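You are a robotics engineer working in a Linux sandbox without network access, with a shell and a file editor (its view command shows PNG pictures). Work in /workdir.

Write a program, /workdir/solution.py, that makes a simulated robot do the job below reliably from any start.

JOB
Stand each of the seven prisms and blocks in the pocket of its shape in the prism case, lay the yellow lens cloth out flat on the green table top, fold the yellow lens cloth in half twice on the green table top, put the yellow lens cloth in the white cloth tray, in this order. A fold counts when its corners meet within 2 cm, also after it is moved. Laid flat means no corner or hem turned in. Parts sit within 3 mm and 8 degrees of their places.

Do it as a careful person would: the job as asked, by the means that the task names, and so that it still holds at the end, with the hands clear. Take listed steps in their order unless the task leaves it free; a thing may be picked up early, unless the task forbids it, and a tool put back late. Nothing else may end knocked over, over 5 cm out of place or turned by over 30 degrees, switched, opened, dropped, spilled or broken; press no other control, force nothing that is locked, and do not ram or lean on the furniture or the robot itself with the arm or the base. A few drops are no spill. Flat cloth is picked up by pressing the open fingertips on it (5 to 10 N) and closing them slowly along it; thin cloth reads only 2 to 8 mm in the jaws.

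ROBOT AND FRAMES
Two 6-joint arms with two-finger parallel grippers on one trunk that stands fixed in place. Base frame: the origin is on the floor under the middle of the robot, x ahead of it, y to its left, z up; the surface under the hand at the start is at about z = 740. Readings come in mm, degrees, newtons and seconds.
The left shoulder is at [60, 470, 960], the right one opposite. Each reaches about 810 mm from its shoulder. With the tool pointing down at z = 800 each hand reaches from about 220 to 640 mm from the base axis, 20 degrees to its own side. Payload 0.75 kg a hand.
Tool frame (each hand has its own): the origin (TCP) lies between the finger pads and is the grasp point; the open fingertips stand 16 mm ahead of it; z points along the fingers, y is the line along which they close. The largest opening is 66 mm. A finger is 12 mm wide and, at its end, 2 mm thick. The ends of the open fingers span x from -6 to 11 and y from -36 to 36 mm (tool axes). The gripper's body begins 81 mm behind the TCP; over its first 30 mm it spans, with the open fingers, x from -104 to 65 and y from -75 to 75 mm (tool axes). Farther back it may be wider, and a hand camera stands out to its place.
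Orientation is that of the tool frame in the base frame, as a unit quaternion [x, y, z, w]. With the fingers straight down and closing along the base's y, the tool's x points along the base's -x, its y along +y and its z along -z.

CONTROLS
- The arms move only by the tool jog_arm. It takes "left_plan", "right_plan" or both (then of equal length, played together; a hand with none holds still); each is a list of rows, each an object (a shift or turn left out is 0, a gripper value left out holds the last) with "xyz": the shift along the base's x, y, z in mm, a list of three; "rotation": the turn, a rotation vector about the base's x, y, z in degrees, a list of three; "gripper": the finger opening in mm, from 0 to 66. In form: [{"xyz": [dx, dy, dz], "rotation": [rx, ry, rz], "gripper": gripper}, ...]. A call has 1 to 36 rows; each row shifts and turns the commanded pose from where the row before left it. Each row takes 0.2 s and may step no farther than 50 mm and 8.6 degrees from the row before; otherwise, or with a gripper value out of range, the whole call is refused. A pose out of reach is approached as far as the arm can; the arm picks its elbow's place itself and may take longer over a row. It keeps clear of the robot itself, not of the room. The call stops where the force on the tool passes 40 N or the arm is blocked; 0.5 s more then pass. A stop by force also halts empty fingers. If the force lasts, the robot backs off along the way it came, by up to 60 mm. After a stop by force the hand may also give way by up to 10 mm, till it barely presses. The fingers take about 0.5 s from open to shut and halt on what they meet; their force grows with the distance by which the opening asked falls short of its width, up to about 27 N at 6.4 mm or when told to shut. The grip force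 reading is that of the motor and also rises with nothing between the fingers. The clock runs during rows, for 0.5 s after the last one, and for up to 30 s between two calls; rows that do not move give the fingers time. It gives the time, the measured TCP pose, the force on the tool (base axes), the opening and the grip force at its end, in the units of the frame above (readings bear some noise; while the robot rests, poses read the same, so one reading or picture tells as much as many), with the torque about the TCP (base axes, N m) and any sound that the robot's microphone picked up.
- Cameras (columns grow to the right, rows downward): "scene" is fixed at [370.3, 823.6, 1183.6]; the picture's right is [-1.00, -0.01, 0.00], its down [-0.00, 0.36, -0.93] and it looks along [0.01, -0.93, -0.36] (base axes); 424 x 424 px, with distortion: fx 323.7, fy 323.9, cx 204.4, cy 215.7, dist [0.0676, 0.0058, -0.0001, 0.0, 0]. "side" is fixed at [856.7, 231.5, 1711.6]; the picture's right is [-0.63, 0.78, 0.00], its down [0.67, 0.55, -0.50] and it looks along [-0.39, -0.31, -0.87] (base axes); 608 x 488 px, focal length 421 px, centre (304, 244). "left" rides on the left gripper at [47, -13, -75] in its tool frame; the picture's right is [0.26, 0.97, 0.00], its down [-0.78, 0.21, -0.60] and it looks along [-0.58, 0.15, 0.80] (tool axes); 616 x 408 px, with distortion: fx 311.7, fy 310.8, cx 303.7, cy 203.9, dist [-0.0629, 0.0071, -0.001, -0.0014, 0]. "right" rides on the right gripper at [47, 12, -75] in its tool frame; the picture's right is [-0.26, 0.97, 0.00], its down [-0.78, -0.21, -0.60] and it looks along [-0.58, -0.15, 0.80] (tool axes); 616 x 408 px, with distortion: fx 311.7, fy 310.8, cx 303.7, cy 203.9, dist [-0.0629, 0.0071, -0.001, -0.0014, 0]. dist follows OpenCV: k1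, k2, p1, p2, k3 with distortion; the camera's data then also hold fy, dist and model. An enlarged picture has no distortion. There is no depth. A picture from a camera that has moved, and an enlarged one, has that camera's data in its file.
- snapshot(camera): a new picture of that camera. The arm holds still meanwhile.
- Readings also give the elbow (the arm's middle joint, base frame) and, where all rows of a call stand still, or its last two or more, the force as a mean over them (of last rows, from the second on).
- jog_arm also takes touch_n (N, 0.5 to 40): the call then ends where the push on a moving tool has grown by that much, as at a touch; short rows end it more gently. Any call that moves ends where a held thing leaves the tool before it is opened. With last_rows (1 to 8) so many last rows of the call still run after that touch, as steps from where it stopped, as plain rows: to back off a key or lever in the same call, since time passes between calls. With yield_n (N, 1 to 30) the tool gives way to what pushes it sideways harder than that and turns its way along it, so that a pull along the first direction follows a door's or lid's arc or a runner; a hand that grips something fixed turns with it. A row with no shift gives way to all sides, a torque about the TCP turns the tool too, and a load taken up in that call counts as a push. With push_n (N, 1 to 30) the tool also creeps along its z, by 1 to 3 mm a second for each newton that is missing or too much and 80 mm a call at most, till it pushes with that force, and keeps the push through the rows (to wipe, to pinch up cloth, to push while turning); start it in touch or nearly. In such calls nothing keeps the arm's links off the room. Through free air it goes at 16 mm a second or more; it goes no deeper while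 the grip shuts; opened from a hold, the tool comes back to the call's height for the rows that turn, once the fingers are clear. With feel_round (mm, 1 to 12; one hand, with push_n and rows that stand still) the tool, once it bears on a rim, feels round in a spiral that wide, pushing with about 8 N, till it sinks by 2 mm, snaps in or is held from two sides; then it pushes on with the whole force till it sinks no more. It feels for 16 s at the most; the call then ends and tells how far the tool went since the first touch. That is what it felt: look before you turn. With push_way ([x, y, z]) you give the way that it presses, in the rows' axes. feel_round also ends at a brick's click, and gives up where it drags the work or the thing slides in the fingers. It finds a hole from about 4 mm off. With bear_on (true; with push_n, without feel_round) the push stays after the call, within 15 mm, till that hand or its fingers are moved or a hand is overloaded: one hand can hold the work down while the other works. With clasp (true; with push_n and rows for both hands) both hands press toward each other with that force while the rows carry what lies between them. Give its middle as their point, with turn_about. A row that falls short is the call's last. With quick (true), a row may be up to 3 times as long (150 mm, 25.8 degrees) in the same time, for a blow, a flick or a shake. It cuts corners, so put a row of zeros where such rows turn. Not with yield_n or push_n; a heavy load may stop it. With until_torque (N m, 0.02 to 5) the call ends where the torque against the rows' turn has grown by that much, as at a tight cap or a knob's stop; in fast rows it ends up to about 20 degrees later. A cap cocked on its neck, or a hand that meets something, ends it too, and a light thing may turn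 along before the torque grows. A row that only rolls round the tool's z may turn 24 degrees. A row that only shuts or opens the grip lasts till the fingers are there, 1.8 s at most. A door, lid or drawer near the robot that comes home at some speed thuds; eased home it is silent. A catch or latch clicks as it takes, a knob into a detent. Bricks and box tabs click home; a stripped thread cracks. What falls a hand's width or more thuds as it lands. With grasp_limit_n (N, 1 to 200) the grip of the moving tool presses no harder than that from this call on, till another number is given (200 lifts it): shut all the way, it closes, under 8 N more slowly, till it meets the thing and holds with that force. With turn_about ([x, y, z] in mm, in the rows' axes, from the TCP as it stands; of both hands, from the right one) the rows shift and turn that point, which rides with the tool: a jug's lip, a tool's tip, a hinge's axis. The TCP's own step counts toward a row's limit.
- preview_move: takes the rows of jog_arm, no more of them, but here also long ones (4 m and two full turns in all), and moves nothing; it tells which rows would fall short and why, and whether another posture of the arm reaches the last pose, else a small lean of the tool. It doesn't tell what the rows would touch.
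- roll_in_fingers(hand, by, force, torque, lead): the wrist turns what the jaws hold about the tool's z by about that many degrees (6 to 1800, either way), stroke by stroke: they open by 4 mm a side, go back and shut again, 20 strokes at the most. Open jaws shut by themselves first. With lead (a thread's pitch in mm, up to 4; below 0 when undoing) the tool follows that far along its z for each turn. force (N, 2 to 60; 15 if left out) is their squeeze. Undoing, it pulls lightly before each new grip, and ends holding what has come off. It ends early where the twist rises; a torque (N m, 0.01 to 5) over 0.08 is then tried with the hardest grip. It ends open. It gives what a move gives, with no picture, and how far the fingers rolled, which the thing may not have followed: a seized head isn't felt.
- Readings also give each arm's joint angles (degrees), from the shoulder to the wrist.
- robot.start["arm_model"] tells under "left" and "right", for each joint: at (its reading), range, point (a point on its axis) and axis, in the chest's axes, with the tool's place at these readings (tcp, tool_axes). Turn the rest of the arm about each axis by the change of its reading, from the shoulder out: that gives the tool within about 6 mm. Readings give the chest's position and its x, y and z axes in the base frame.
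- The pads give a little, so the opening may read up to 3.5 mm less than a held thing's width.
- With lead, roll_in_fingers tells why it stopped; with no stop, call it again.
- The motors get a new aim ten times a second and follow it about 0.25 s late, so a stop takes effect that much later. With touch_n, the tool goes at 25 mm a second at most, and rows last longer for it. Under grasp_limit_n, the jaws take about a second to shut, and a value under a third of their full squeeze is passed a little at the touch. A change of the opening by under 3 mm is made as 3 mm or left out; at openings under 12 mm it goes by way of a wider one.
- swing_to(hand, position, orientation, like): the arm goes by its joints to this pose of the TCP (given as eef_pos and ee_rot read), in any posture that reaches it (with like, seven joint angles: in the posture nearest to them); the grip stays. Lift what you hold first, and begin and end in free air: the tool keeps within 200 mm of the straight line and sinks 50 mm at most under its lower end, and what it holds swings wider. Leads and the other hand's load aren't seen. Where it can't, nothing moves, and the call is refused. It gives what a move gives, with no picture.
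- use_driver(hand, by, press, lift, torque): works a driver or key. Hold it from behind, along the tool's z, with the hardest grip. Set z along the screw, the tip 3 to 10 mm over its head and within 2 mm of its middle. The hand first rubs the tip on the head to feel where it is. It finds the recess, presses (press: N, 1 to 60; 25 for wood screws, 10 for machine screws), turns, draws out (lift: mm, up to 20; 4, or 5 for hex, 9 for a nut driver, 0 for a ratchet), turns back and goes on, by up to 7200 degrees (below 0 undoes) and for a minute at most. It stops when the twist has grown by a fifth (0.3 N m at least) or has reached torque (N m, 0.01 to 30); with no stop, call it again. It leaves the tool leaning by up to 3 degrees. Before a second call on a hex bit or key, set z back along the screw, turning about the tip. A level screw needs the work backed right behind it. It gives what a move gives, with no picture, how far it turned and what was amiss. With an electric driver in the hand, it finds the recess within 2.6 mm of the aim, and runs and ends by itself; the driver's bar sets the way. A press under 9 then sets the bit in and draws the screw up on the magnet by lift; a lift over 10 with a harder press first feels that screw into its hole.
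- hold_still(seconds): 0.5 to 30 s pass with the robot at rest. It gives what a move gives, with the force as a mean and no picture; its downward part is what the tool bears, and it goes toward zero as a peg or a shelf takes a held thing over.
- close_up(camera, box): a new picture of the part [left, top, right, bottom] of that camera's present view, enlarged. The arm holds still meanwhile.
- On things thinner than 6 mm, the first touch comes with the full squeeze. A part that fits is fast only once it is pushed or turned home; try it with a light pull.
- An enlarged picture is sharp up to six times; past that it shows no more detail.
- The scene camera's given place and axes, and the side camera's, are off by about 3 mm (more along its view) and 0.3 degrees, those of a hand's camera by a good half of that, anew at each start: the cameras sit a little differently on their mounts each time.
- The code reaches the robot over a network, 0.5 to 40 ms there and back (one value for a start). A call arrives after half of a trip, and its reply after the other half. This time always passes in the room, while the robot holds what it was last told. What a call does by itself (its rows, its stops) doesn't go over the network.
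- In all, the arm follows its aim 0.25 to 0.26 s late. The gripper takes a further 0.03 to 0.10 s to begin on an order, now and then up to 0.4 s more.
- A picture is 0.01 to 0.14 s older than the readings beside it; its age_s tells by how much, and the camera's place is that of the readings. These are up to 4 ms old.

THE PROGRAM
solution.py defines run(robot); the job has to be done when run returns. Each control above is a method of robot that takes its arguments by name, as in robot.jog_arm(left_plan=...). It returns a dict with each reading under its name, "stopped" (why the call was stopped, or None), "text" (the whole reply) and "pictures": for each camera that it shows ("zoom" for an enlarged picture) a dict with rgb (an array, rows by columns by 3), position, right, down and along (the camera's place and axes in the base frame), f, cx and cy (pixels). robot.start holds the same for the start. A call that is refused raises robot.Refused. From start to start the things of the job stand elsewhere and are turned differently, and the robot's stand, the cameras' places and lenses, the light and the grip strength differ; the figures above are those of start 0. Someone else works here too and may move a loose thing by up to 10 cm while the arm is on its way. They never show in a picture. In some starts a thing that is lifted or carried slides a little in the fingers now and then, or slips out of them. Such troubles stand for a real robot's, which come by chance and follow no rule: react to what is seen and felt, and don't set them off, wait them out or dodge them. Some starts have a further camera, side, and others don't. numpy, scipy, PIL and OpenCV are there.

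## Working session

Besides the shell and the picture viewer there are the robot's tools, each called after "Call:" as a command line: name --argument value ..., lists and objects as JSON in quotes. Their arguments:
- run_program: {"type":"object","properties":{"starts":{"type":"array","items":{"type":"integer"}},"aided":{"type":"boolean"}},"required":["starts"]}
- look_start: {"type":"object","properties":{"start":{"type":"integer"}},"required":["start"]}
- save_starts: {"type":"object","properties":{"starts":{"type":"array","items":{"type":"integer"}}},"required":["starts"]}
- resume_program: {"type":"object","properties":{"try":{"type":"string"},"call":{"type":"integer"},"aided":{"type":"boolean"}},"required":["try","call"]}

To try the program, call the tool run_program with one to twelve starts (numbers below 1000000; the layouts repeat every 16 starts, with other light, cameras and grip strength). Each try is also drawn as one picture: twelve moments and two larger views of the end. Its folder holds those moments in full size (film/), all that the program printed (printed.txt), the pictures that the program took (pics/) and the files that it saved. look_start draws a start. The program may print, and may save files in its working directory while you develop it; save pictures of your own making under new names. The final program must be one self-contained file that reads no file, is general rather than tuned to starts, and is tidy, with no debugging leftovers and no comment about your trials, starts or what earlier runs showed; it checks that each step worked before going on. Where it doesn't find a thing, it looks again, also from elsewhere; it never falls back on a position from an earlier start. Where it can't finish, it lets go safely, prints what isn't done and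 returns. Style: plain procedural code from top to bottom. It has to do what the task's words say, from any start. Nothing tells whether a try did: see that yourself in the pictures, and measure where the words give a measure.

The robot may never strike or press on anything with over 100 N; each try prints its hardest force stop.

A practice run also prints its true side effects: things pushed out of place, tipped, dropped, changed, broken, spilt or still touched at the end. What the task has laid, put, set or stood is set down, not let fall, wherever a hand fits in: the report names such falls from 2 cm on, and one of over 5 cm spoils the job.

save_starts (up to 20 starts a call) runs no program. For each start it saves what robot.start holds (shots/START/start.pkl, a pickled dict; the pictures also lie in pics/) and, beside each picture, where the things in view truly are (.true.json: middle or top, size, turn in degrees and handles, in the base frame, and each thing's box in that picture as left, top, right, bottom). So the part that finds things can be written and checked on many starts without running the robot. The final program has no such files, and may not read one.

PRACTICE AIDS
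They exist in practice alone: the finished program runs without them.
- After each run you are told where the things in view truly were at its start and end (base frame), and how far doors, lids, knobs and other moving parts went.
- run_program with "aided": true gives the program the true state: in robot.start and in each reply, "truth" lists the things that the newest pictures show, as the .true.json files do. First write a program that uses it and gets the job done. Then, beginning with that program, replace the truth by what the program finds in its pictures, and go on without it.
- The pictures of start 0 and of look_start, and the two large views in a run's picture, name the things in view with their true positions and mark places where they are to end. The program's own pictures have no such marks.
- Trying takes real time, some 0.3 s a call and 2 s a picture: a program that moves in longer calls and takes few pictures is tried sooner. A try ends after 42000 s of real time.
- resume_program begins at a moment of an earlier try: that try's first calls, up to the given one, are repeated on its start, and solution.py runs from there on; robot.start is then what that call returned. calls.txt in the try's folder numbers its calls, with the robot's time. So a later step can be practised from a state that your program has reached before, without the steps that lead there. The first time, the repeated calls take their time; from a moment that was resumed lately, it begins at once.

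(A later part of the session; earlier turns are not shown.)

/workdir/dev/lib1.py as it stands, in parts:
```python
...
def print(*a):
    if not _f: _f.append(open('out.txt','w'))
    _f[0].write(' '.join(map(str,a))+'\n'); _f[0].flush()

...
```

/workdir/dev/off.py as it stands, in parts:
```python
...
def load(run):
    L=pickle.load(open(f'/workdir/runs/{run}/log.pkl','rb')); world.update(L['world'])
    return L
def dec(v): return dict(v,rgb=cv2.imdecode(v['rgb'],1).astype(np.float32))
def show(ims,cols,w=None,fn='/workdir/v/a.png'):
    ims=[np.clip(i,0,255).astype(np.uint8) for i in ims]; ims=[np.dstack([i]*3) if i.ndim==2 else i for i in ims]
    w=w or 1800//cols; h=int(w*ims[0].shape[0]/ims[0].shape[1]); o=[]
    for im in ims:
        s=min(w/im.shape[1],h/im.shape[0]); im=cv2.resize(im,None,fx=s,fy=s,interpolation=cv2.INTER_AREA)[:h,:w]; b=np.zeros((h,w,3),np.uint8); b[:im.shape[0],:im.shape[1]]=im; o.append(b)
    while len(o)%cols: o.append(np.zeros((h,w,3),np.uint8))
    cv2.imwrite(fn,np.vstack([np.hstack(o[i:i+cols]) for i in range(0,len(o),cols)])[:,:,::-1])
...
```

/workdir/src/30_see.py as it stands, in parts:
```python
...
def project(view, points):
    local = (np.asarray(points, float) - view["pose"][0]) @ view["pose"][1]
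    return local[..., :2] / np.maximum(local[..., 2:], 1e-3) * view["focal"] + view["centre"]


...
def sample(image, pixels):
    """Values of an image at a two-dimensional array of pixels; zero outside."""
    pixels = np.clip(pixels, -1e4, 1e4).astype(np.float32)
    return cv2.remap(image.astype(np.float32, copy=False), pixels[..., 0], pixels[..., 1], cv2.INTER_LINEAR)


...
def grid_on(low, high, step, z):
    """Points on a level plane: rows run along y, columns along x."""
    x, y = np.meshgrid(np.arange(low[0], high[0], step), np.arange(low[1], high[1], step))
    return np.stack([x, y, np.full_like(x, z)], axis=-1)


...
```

View /workdir/v/a.png

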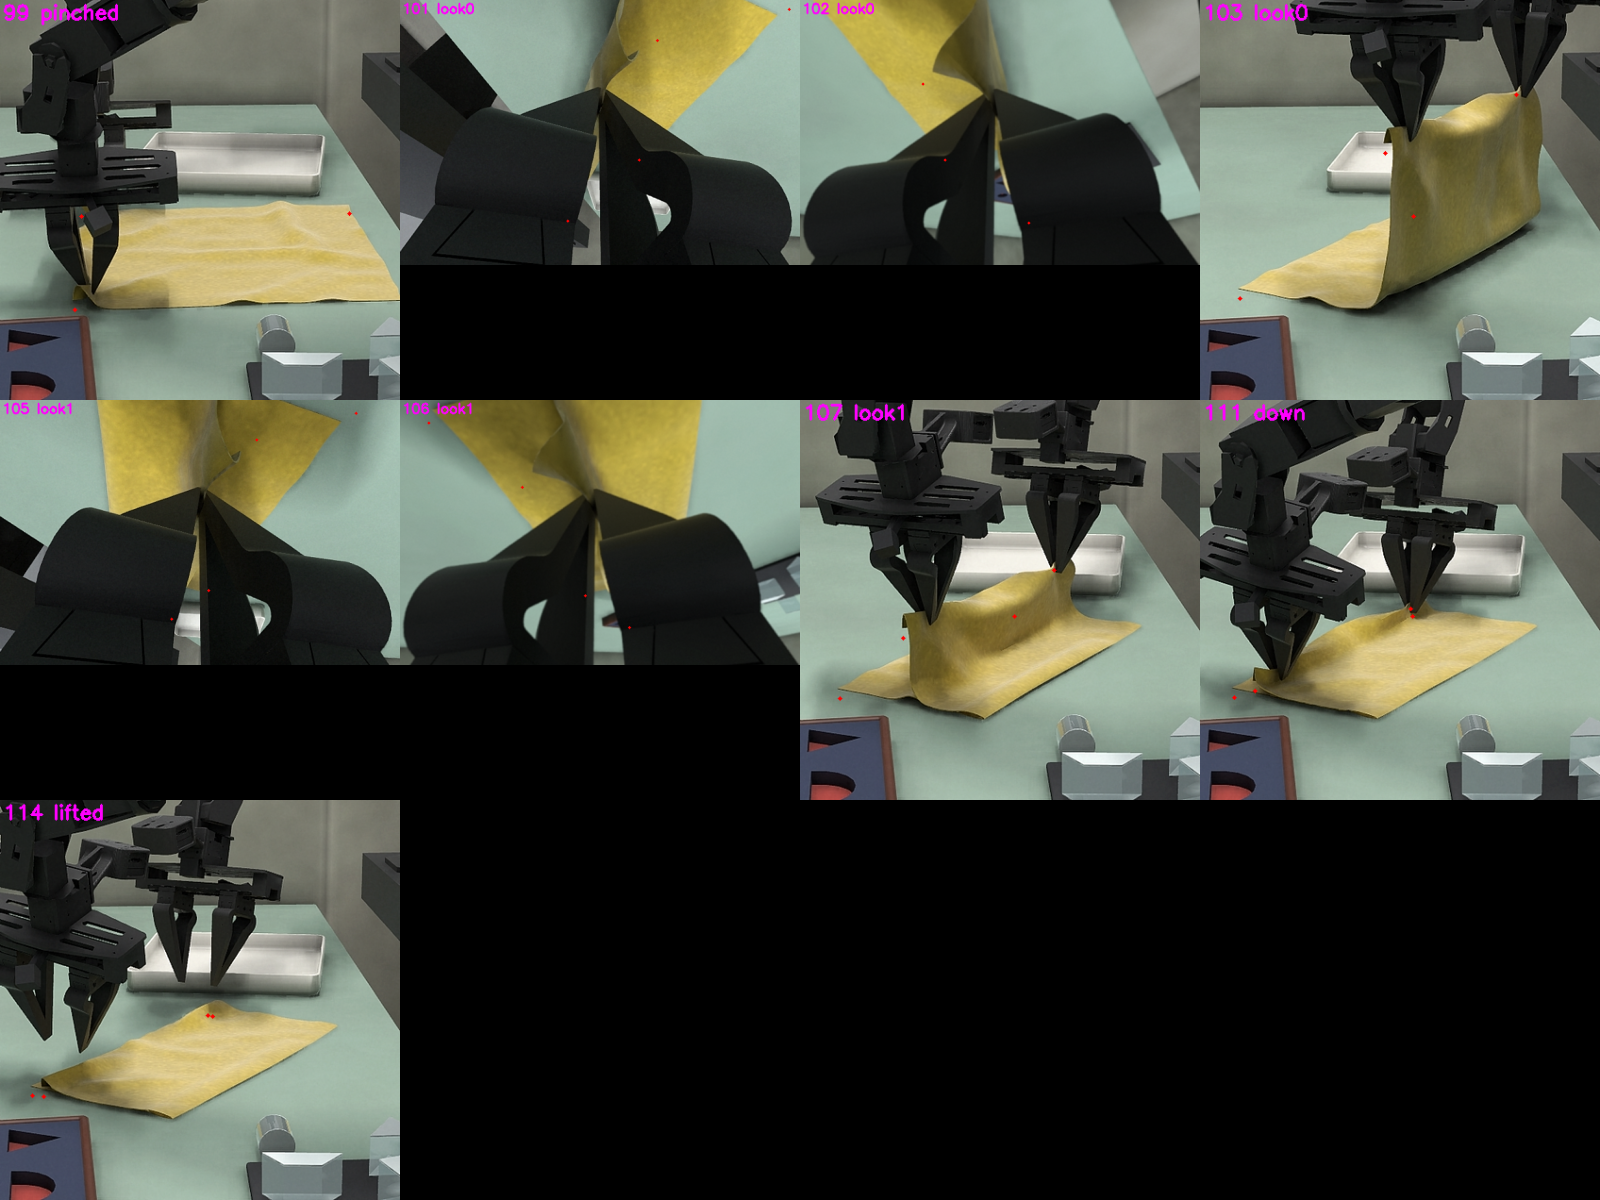

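```bash
cd /workdir; rm v/a.png; cat > /tmp/a.py <<'E'
exec(open('/workdir/dev/off.py').read())
import glob
ims=[]
for r in sorted(glob.glob('/workdir/runs/042_*')):
    L=load(r.split('/')[-1]); vs=[v for v in L['views'] if v['tag']=='watch']; v=max(vs,key=lambda v:v['truth']['yellow lens cloth']['lies_open']); t=v['truth']['yellow lens cloth']; T=np.array(t['own_corners'])
    print(r[-7:],t['lies_open'],t['top_z'],np.linalg.norm(np.roll(T,-1,0)-T,axis=1).round(),T[:,2]-741, T[:,0].round())
    if t['lies_open']>.9:
        d=dec(v); G=grid_on(T[:,:2].mean(0)-190,T[:,:2].mean(0)+190,1.,741.5)
        im=sample(d['rgb'],project(d,G)); ims.append((im*170/np.percentile(im,85)).clip(0,255).astype(np.uint8))
show(ims,5,300)
E
python3 /tmp/a.py
```

```text
start32 0.38 772.0 [259. 208. 186. 130.] [ 0. 10.  0.  0.] [400. 657. 449. 365.]
start33 0.89 761.0 [271. 287. 280. 230.] [6. 0. 3. 0.] [600. 354. 250. 523.]
start34 0.97 755.0 [292. 282. 278. 281.] [ 1.  7. 12. 14.] [256. 547. 510. 233.]
start35 0.99 756.0 [276. 286. 292. 285.] [15.  0.  8.  0.] [545. 537. 251. 261.]
start36 0.98 753.0 [293. 280. 283. 287.] [ 1. 12. 11.  0.] [245. 538. 545. 262.]
start37 0.97 754.0 [291. 289. 279. 293.] [ 0.  0. 13. 10.] [254. 255. 544. 546.]
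start38 0.98 750.0 [288. 283. 290. 283.] [8. 0. 4. 0.] [266. 551. 520. 233.]
start39 0.64 770.0 [198. 292. 224. 242.] [10.  7.  6.  0.] [229. 248. 540. 470.]
start40 0.99 752.0 [275. 285. 286. 287.] [11.  0.  0.  0.] [535. 531. 246. 248.]
start41 0.97 751.0 [291. 295. 276. 284.] [0. 0. 0. 0.] [542. 551. 256. 259.]
start42 0.99 751.0 [276. 288. 289. 283.] [ 0.  0.  2. 10.] [544. 269. 241. 530.]
start43 0.98 749.0 [292. 287. 279. 291.] [7. 0. 7. 4.] [558. 554. 267. 267.]
```

View /workdir/v/a.png

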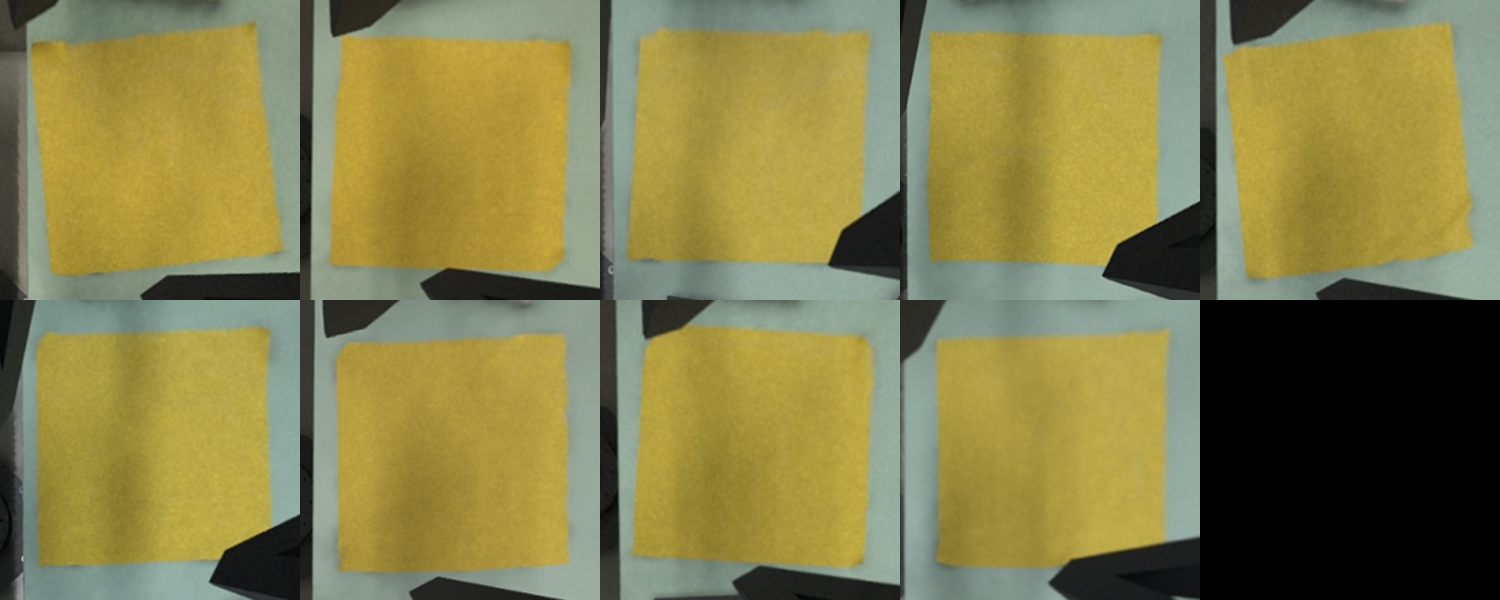

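```bash
cd /workdir; for r in runs/042_*; do echo -n "${r:9} "; grep -E "place|\] tray" $r/out.txt | head -3 | cut -d']' -f2- | tr '\n' ' ' | cut -c1-200; echo; done; cat dev/off.py; sed -n 1,60p src/40_case.py; grep -n "def " src/40_case.py src/45_calibrate.py src/50_prisms.py src/60_handle.py
```

```text
start32  tray <[380.0, -448.0, 743.0] tilt0 yaw6> [376.0, -453.0, 752.0] -86.00  place <[400.0, -200.0, 740.0] tilt0 yaw0> 50.56  tray <[388.0, -500.0, 743.0] tilt0 yaw6> 

start33  tray <[384.0, -248.0, 743.0] tilt0 yaw-18> [383.0, -244.0, 752.0] -106.00  place <[435.0, 40.0, 740.0] tilt0 yaw-15> -1.65 

start34  tray <[372.0, -390.0, 743.0] tilt0 yaw10> [369.0, -392.0, 752.0] -79.00  place <[400.0, -170.0, 740.0] tilt0 yaw0> 93.70  tray <[388.0, -484.0, 743.0] tilt0 yaw10> 

start35  tray <[384.0, -160.0, 743.0] tilt0 yaw-14> [384.0, -163.0, 752.0] -104.00  place <[400.0, 85.0, 740.0] tilt0 yaw0> 68.89  tray <[370.0, -226.0, 743.0] tilt0 yaw-14> 

start36  tray <[380.0, -422.0, 743.0] tilt0 yaw6> [385.0, -420.0, 752.0] -83.00  place <[400.0, -120.0, 740.0] tilt0 yaw0> -3.15 

start37  tray <[388.0, -194.0, 743.0] tilt0 yaw-9> [394.0, -195.0, 752.0] -98.00  place <[400.0, 0.0, 740.0] tilt0 yaw0> 108.27  tray <[370.0, -302.0, 743.0] tilt0 yaw-9> 

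start38  tray <[378.0, -208.0, 743.0] tilt0 yaw14> [380.0, -208.0, 752.0] -76.00  place <[400.0, 70.0, 740.0] tilt0 yaw0> 45.67  tray <[390.0, -252.0, 743.0] tilt0 yaw14> 

start39  tray <[382.0, -202.0, 743.0] tilt0 yaw-9> [376.0, -202.0, 752.0] -100.00  place <[400.0, -70.0, 740.0] tilt0 yaw0> 168.57  tray <[358.0, -372.0, 743.0] tilt0 yaw-9> 

start40  tray <[394.0, -222.0, 743.0] tilt0 yaw-14> [393.0, -221.0, 752.0] -102.00  place <[400.0, 15.0, 740.0] tilt0 yaw0> 79.01  tray <[376.0, -296.0, 743.0] tilt0 yaw-14> 

start41  tray <[388.0, -144.0, 743.0] tilt0 yaw18> [387.0, -147.0, 752.0] -72.00  place <[400.0, 45.0, 740.0] tilt0 yaw0> 142.82  tray <[434.0, -282.0, 743.0] tilt0 yaw18> 

start42  tray <[366.0, -214.0, 743.0] tilt0 yaw6> [370.0, -211.0, 752.0] -83.00  place <[400.0, 90.0, 740.0] tilt0 yaw0> -3.67 

start43  tray <[386.0, -244.0, 743.0] tilt0 yaw14> [387.0, -244.0, 752.0] -76.00  place <[400.0, -20.0, 740.0] tilt0 yaw0> 96.32  tray <[408.0, -338.0, 743.0] tilt0 yaw14> 

import glob,pickle,sys,time,json
exec(''.join(open(f).read() for f in sorted(glob.glob('/workdir/src/*.py'))))
np.set_printoptions(precision=2,suppress=True,linewidth=200)
class Fake:
    def __init__(s,n): s.start=pickle.load(open(f'/workdir/shots/{n%16}/start.pkl','rb'))
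def truth0(n): return {t['name']:t for t in json.load(open(f'/workdir/shots/{n%16}/pics/000_side.true.json'))['things']}
def load(run):
    L=pickle.load(open(f'/workdir/runs/{run}/log.pkl','rb')); world.update(L['world'])
    return L
def dec(v): return dict(v,rgb=cv2.imdecode(v['rgb'],1).astype(np.float32))
def show(ims,cols,w=None,fn='/workdir/v/a.png'):
    ims=[np.clip(i,0,255).astype(np.uint8) for i in ims]; ims=[np.dstack([i]*3) if i.ndim==2 else i for i in ims]
    w=w or 1800//cols; h=int(w*ims[0].shape[0]/ims[0].shape[1]); o=[]
    for im in ims:
        s=min(w/im.shape[1],h/im.shape[0]); im=cv2.resize(im,None,fx=s,fy=s,interpolation=cv2.INTER_AREA)[:h,:w]; b=np.zeros((h,w,3),np.uint8); b[:im.shape[0],:im.shape[1]]=im; o.append(b)
    while len(o)%cols: o.append(np.zeros((h,w,3),np.uint8))
    cv2.imwrite(fn,np.vstack([np.hstack(o[i:i+cols]) for i in range(0,len(o),cols)])[:,:,::-1])
def draw_prism(im,view,name,pose,col=(255,0,0)):
    fr=wire_frame(name,1.5); w=edges_in_sight(fr,apply(inverse(pose),view['pose'][0]))
    for p in project(view,apply(pose,fr[0][w>0])): cv2.circle(im,(int(p[0]*8),int(p[1]*8)),6,col,-1,cv2.LINE_AA,3)
    return im
def u8(v): return np.ascontiguousarray(np.clip(v['rgb'],0,255).astype(np.uint8))


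# ---------------------------------------------------------------- the prisms' shapes and the case

def arc(radius, first, last, count):
    return np.array([bearing(a)[:2] * radius for a in np.linspace(first, last, count)])


# End faces, counter-clockwise, as they lie in the case.
OUTLINES = {
    "triangular prism": arc(23.09, 210, 450, 3),
    "half round block": arc(27, 0, 180, 13) - [0, 13.5],
    "right angle prism": np.array([[-18.0, -18], [18, -18], [-18, 18]]),
    "oblong block": np.array([[-11.0, -23], [11, -23], [11, 23], [-11, 23]]),
    "round rod lens": arc(13, 0, 345, 24),
    "splitter cube": np.array([[-12.5, -12.5], [12.5, -12.5], [12.5, 12.5], [-12.5, 12.5]]),
    "trapezoid prism": np.array([[-26.0, -10], [26, -10], [12, 10], [-12, 10]]),
}
POCKETS = {
    "triangular prism": (-88.0, 32.0), "half round block": (-5.0, 37.5), "right angle prism": (86.0, 36.0),
    "oblong block": (-94.0, -36.0), "round rod lens": (-40.0, -34.0), "splitter cube": (17.0, -34.0),
    "trapezoid prism": (85.0, -34.0),
}
PERIODS = {"triangular prism": 120, "oblong block": 180, "splitter cube": 90, "round rod lens": 15}
PRISM_LENGTH, POCKET_PLAY, POCKET_DEPTH = 30.0, 0.9, 10.0
FOAM_Z = TABLE_Z + 17.0
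FOAM = np.array([[-120.0, -70], [120, -70], [120, 70], [-120, 70]])
CASE_HALF = np.array([127.0, 77.0, 1.0])


def grown(outline, by):
    edges = unit(np.roll(outline, -1, axis=0) - outline)
    out = np.c_[edges[:, 1], -edges[:, 0]]
    before = np.roll(out, 1, axis=0)
    return outline + by * (out + before) / (1 + (out * before).sum(axis=1, keepdims=True))


def along_outline(outline, spacing, inset):
    """Points and tangents along the sides of a level outline, keeping off its corners."""
    points, tangents = [], []
    for a, b in zip(outline, np.roll(outline, -1, axis=0)):
        length = np.linalg.norm(b - a)
        for s in np.linspace(inset, length - inset, int(length / spacing)) if length > 9 else [length / 2]:
            points.append(lifted(a + (b - a) * s / length, 0.0))
            tangents.append(lifted((b - a) / length, 0.0))
    return np.array(points), np.array(tangents)


def pocket_outline(name):
    return grown(OUTLINES[name], POCKET_PLAY) + POCKETS[name]


def foam_mask(rgb):
    r, g, b = np.moveaxis(cv2.GaussianBlur(rgb, (0, 0), 1.0), -1, 0)
    return (b > 1.12 * g) & (b > 1.12 * r) & (b > 24) & (r > 0.36 * b)


def red_mask(rgb):
    r, g, b = np.moveaxis(cv2.GaussianBlur(rgb, (0, 0), 1.0), -1, 0)
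    return (r > 1.45 * g) & (r > 1.4 * b) & (r > 35) & (g < 1.5 * b)
src/40_case.py:5:def arc(radius, first, last, count):
src/40_case.py:31:def grown(outline, by):
src/40_case.py:38:def along_outline(outline, spacing, inset):
src/40_case.py:49:def pocket_outline(name):
src/40_case.py:53:def foam_mask(rgb):
src/40_case.py:58:def red_mask(rgb):
src/40_case.py:63:def find_case(view):
src/40_case.py:88:def track_case(view, pose, reach, hidden, spread=(7.0,) * 6, pivot=(0.0, 0.0)):
src/40_case.py:120:def note_sighting(view, fit):
src/40_case.py:132:def calibrate(hands):
src/40_case.py:138:    def seen_at(s, calibration):
src/40_case.py:143:    def misfit(s, calibration, place):
src/45_calibrate.py:3:def sight_line(outward, tilt):
src/45_calibrate.py:8:def level(pose):
src/45_calibrate.py:12:def hidden_mask(view, prisms=()):
src/45_calibrate.py:21:def sight_case(view, anew=False):
src/45_calibrate.py:30:def locate_case():
src/45_calibrate.py:53:def calibrate_arm(hand, hands):
src/45_calibrate.py:71:def add_sighting(view, fit, trusted=True):
src/50_prisms.py:5:def corners_of(name):
src/50_prisms.py:9:def side_normals(name):
src/50_prisms.py:14:def centroid(name):
src/50_prisms.py:19:def wire_frame(name, spacing):
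src/50_prisms.py:32:def edges_in_sight(frame, eye):
src/50_prisms.py:39:def finger_mask(view):
src/50_prisms.py:52:def table_and_glass(view):
src/50_prisms.py:65:def share_seen(views, masks, points):
src/50_prisms.py:75:def glass_spots(views, z):
src/50_prisms.py:85:def patch_of(view, centre, scale=0.3, half=48.0):
src/50_prisms.py:101:def edge_strength(patch, pixels, normals):
src/50_prisms.py:108:def track_prism(patches, name, pose, reach=4.0, stiffness=(0.1, 0.1, 0.1, 0.03, 0.03, 0.03), above=-np.inf):
src/50_prisms.py:141:def nearest_peak(strength, offsets, width):
src/50_prisms.py:150:def ways_to_rest(name):
src/50_prisms.py:162:def closeness_maps(patch):
src/50_prisms.py:178:def identify(views, spot, names, floor=TABLE_Z):
src/60_handle.py:20:def end_swap(name):
src/60_handle.py:25:def righted(name, pose):
src/60_handle.py:29:def is_lying(pose):
src/60_handle.py:33:def seat(name, yaw=0.0):
src/60_handle.py:38:def shifted(pose, by):
src/60_handle.py:42:def obstacles(but):
src/60_handle.py:50:def across(name, angle, point):
src/60_handle.py:56:def upright_holds(name):
src/60_handle.py:66:def any_holds(name, pose):
src/60_handle.py:82:def strain(pose, gape, points, retreat):
src/60_handle.py:95:def best_transfer(name, pose, holds, goals):
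src/60_handle.py:111:def seats(name):
src/60_handle.py:115:def close_look(spot, tilt, side):
src/60_handle.py:122:def shows(view, spot):
src/60_handle.py:127:def over_case(point, margin=0.0):
src/60_handle.py:131:def examine(spots, views):
src/60_handle.py:149:def look_at_case(side=0.0, tilt=15.0):
src/60_handle.py:165:def survey():
src/60_handle.py:183:def free_spots(name, near):
src/60_handle.py:199:def on_table(name, spot, ways):
src/60_handle.py:205:def rests_at(name, spot, upright):
src/60_handle.py:217:def tipping_transfer(name, pose, holds, spot):
src/60_handle.py:228:def way_round(name, pose, spots, may_lie=True):
src/60_handle.py:248:def holding():
src/60_handle.py:252:def pick(name, hold, width):
src/60_handle.py:283:def raise_load(name, held):
src/60_handle.py:288:def carry(name, held, goal):
src/60_handle.py:295:def see_held(view, name, held, above=-np.inf):
src/60_handle.py:306:def see_pocket(view, name, held):
src/60_handle.py:317:def let_go(by=10.0):
src/60_handle.py:322:def set_down(name, held, goal):
src/60_handle.py:340:def put_aside(name, held):
src/60_handle.py:354:def misplacement(name, pose, goal):
src/60_handle.py:362:def insert(name, held, yaw):
src/60_handle.py:364:    def lower_to(height, speed):
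src/60_handle.py:367:    def height_now():
src/60_handle.py:370:    def measure():
src/60_handle.py:399:def check_seats():
src/60_handle.py:410:def next_transfer():
src/60_handle.py:426:def stand_prisms():
```

```bash
cd /workdir; sed -n 30,76p src/45_calibrate.py; sed -n 36,50p src/60_handle.py; sed -n 396,449p src/60_handle.py; sed -n 39,74p src/50_prisms.py; cat dev/e8.py
```

```text
def locate_case():
    """Find the case with the fixed cameras or, failing that, with the left hand's. Tells whether it was found."""
    for camera in [c for c in ("side", "scene") if c in world["lenses"]]:
        rough = find_case(look(camera))
        if rough:
            view = look(camera, apply(rough, box_corners([0, 0, 0], CASE_HALF + 15.0)))
            fit = track_case(view, rough, 12.0, finger_mask(view))
            world["case"] = level(fit[0] if fit else rough)
            return True
    for y in (300.0, 50.0, 550.0):
        q = viewpoint("left", np.array([560.0, y, TABLE_Z]), 420.0, sight_line(0.0, 20.0))
        fit = q is not None and swing("left", q, grip=66.0) and sight_case(look("left"), anew=True)
        if fit:
            world["case"] = level(fit[0])
            return True
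    return False


# Views of the case for calibration: distance, tilt, and heading and roll away from the arm's own heading.
CALIBRATION_VIEWS = [(300, 20, 0, 0), (260, 30, -70, -60), (330, 10, 0, -80), (260, 50, -20, -10),
                     (260, 30, 70, 60), (330, 10, 0, 80), (220, 20, 0, 0), (300, 45, 40, -40), (300, 45, -40, 50)]


def calibrate_arm(hand, hands):
    """Look at the case from many sides and fit the calibration of `hands`. Tells whether enough views agree."""
    for distance, tilt, side, roll in CALIBRATION_VIEWS:
        own = [s for s in world["sightings"] if s["hand"] == hand]
        away = world["case"][0] - world[hand]["shoulder"]
        distance += 0.8 * max(0.0, np.linalg.norm(away[:2]) - 600.0)
        q = viewpoint(hand, world["case"][0], distance, sight_line(heading(away) + side, tilt), (300, 170),
                      heading(away) + roll)
        if q is None or not swing(hand, q, grip=66.0):
            continue
        view = look(hand, apply(world["case"], box_corners([0, 0, 0], CASE_HALF + 5.0)) if len(own) > 1 else None)
        fit = sight_case(view, anew=len(own) < 2)
        if fit:
            add_sighting(view, fit, len(own) > 1)
            calibrate(hands)
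    return sum(s["hand"] == hand and s["misfit"] < 8.0 for s in world["sightings"]) >= 4


def add_sighting(view, fit, trusted=True):
    """Note a sighting, as that of a new stay if the case is clearly not where it was."""
    shift, twist = gap(level(fit[0]), world["case"])
    if trusted and (shift > 12.0 or twist > 3.0):
        world["stay"] += 1
    note_sighting(view, fit)


def shifted(pose, by):
    return pose[0] + by, pose[1]


def obstacles(but):
    """Points on all that stands about, except for the prism `but`."""
    poses = dict(world["loose"], **{name: seat(name) for name in world["seated"]})
    points = [apply(pose, wire_frame(name, 4.0)[0]) for name, pose in poses.items() if name != but]
    lid = grid_on(-CASE_HALF, CASE_HALF + 0.1, 7.0, 0.0).reshape(-1, 3)
    return np.concatenate(points + [apply(world["case"], lid), PLATFORM])


def across(name, angle, point):
    return held


def check_seats():
    """Look at the case from three sides and keep as seated only the prisms that stand right in their pockets."""
    views = [view for view in (look_at_case(*way) for way in ((-60, 30), (60, 30), (0, 10))) if view]
    for name, yaw in list(world["seated"].items()):
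        goal = seat(name, yaw)
        patches = [patch_of(view, goal[0]) for view in views if shows(view, goal[0])]
        pose, share = track_prism(patches, name, goal, 4.0, above=FOAM_Z + 1.0)
        if share < 0.5 or gap(pose, goal)[0] > 3.5 or pose[1][2, 2] < np.cos(np.radians(6.0)):
            del world["seated"][name]


def next_transfer():
    """The prism to move next, its transfer, and whether that ends in the pocket. Far pockets come first."""
    names = sorted(world["loose"], key=lambda name: (
        not over_case(world["loose"][name][0]), -np.linalg.norm(seat(name)[0] - world["left"]["shoulder"])))
    for name in names:
        pose = world["loose"][name]
        transfer = None if is_lying(pose) else best_transfer(name, pose, upright_holds(name), seats(name))
        if transfer:
            return name, transfer, True
    for name in names:
        transfer = way_round(name, world["loose"][name], free_spots(name, world["loose"][name][0]))
        if transfer:
            return name, transfer, False
    return None, None, False


def stand_prisms():
    """Bring all prisms into their pockets. Tells whether they are seen to stand there."""
    for _ in range(30):
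        if len(world["seated"]) == len(OUTLINES):
            check_seats()
            if len(world["seated"]) == len(OUTLINES):
                return True
        if not world["loose"]:
            survey()
        name, transfer, final = next_transfer()
        held = transfer and pick(name, *transfer[1:3])
        if held and final:
            yaw = heading((world["case"][1].T @ transfer[3][1])[:, 0])
            held = insert(name, held, yaw)
            world["case"] = level(world["case"])
            if held is None:
                world["seated"][name] = yaw
                continue
        elif held and set_down(name, held, transfer[3]) and name in world["loose"]:
            continue
        if held and holding():
            put_aside(name, held)
        world["loose"] = {}
    return False
def finger_mask(view):
    mask = np.zeros(view["rgb"].shape[:2], np.uint8)
    if view["camera"] in HANDS:
        hand = compose(view["pose"], inverse(camera_mount(view["camera"])))
        for side, k in itertools.product((-1, 1), range(3)):
            corners = np.concatenate([finger_corners(section, view["opening"], side) for section in FINGER[k:k + 2]])
            pixels = project(view, apply(hand, corners)).clip(-2e4, 2e4)
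            cv2.fillConvexPoly(mask, cv2.convexHull(pixels.astype(np.int32)), 1)
        rim = int(view["focal"] / 70) * 2 + 1
        mask = cv2.dilate(mask, np.ones((rim, rim), np.uint8))
    return mask > 0


def table_and_glass(view):
    """Masks of the bare table and of what is paler than it without being as dark as the pad."""
    r, g, b = np.moveaxis(cv2.GaussianBlur(view["rgb"], (0, 0), 0.8) + 4.0, -1, 0).clip(1.0)
    green, blue = np.log(g * g / (r * b)) / 2, np.log(b / r)
    greenish = (green > 0.06) & (np.abs(blue) < 0.35) & (g > 60)
    if greenish.sum() < 500:
        return np.zeros_like(greenish), np.zeros_like(greenish)
    fade, light = 1 - green / np.median(green[greenish]), g / np.median(g[greenish])
    neutral = np.abs(blue - np.median(blue[greenish])) < 0.25
    glass = neutral & (fade > 0.2) & (fade < 1.4) & ((light > 0.55) | ((fade < 0.8) & (light > 0.3)))
    return neutral & (fade <= 0.2) & (light > 0.3), glass


def share_seen(views, masks, points):
    """For each point: the share of the views that show it in their mask, and how many views show it at all."""
    votes, count = 0.0, 0.0
    for view, mask in zip(views, masks):
        pixels = project(view, points)
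        free = ~finger_mask(view)
        votes, count = votes + sample(mask & free, pixels), count + sample(free, pixels)
    return votes / np.maximum(count, 0.5), count


trace('locate_case','calibrate_arm','look_at_case','next_transfer','pick','carry','see_pocket','set_down','put_aside','insert','check_seats','let_go','stand_prisms',args=1)
trace('see_held','identify',args=0)
_survey=survey
def survey():
    world['tag']='survey'; _survey(); world['tag']=None; log('survey',_short(world['loose']))
_tp=track_prism
def track_prism(patches,name,pose,*a,**k):
    r=_tp(patches,name,pose,*a,**k)
    if world.get('tag')!='survey': log('      tp',name[:6],r[0][0]-pose[0],to_rotvec(r[0][1]@pose[1].T),r[1]); VIEWS[-1]['fit']=(name,r[0],world['case'])
    return r
_mis=misplacement
def misplacement(name,pose,goal):
    r=_mis(name,pose,goal); log('      mis',r,'h',pose[0][2]-goal[0][2]-10); return r
def main(robot):
    wake_up(robot)
    locate_case(); calibrate_arm('left',['left']); log(world['left']['calibration'],[round(s['misfit'],1) for s in world['sightings']])
    print(stand_prisms(),world['readings']['clock'])
def run(robot): dev_run(robot,main)
```

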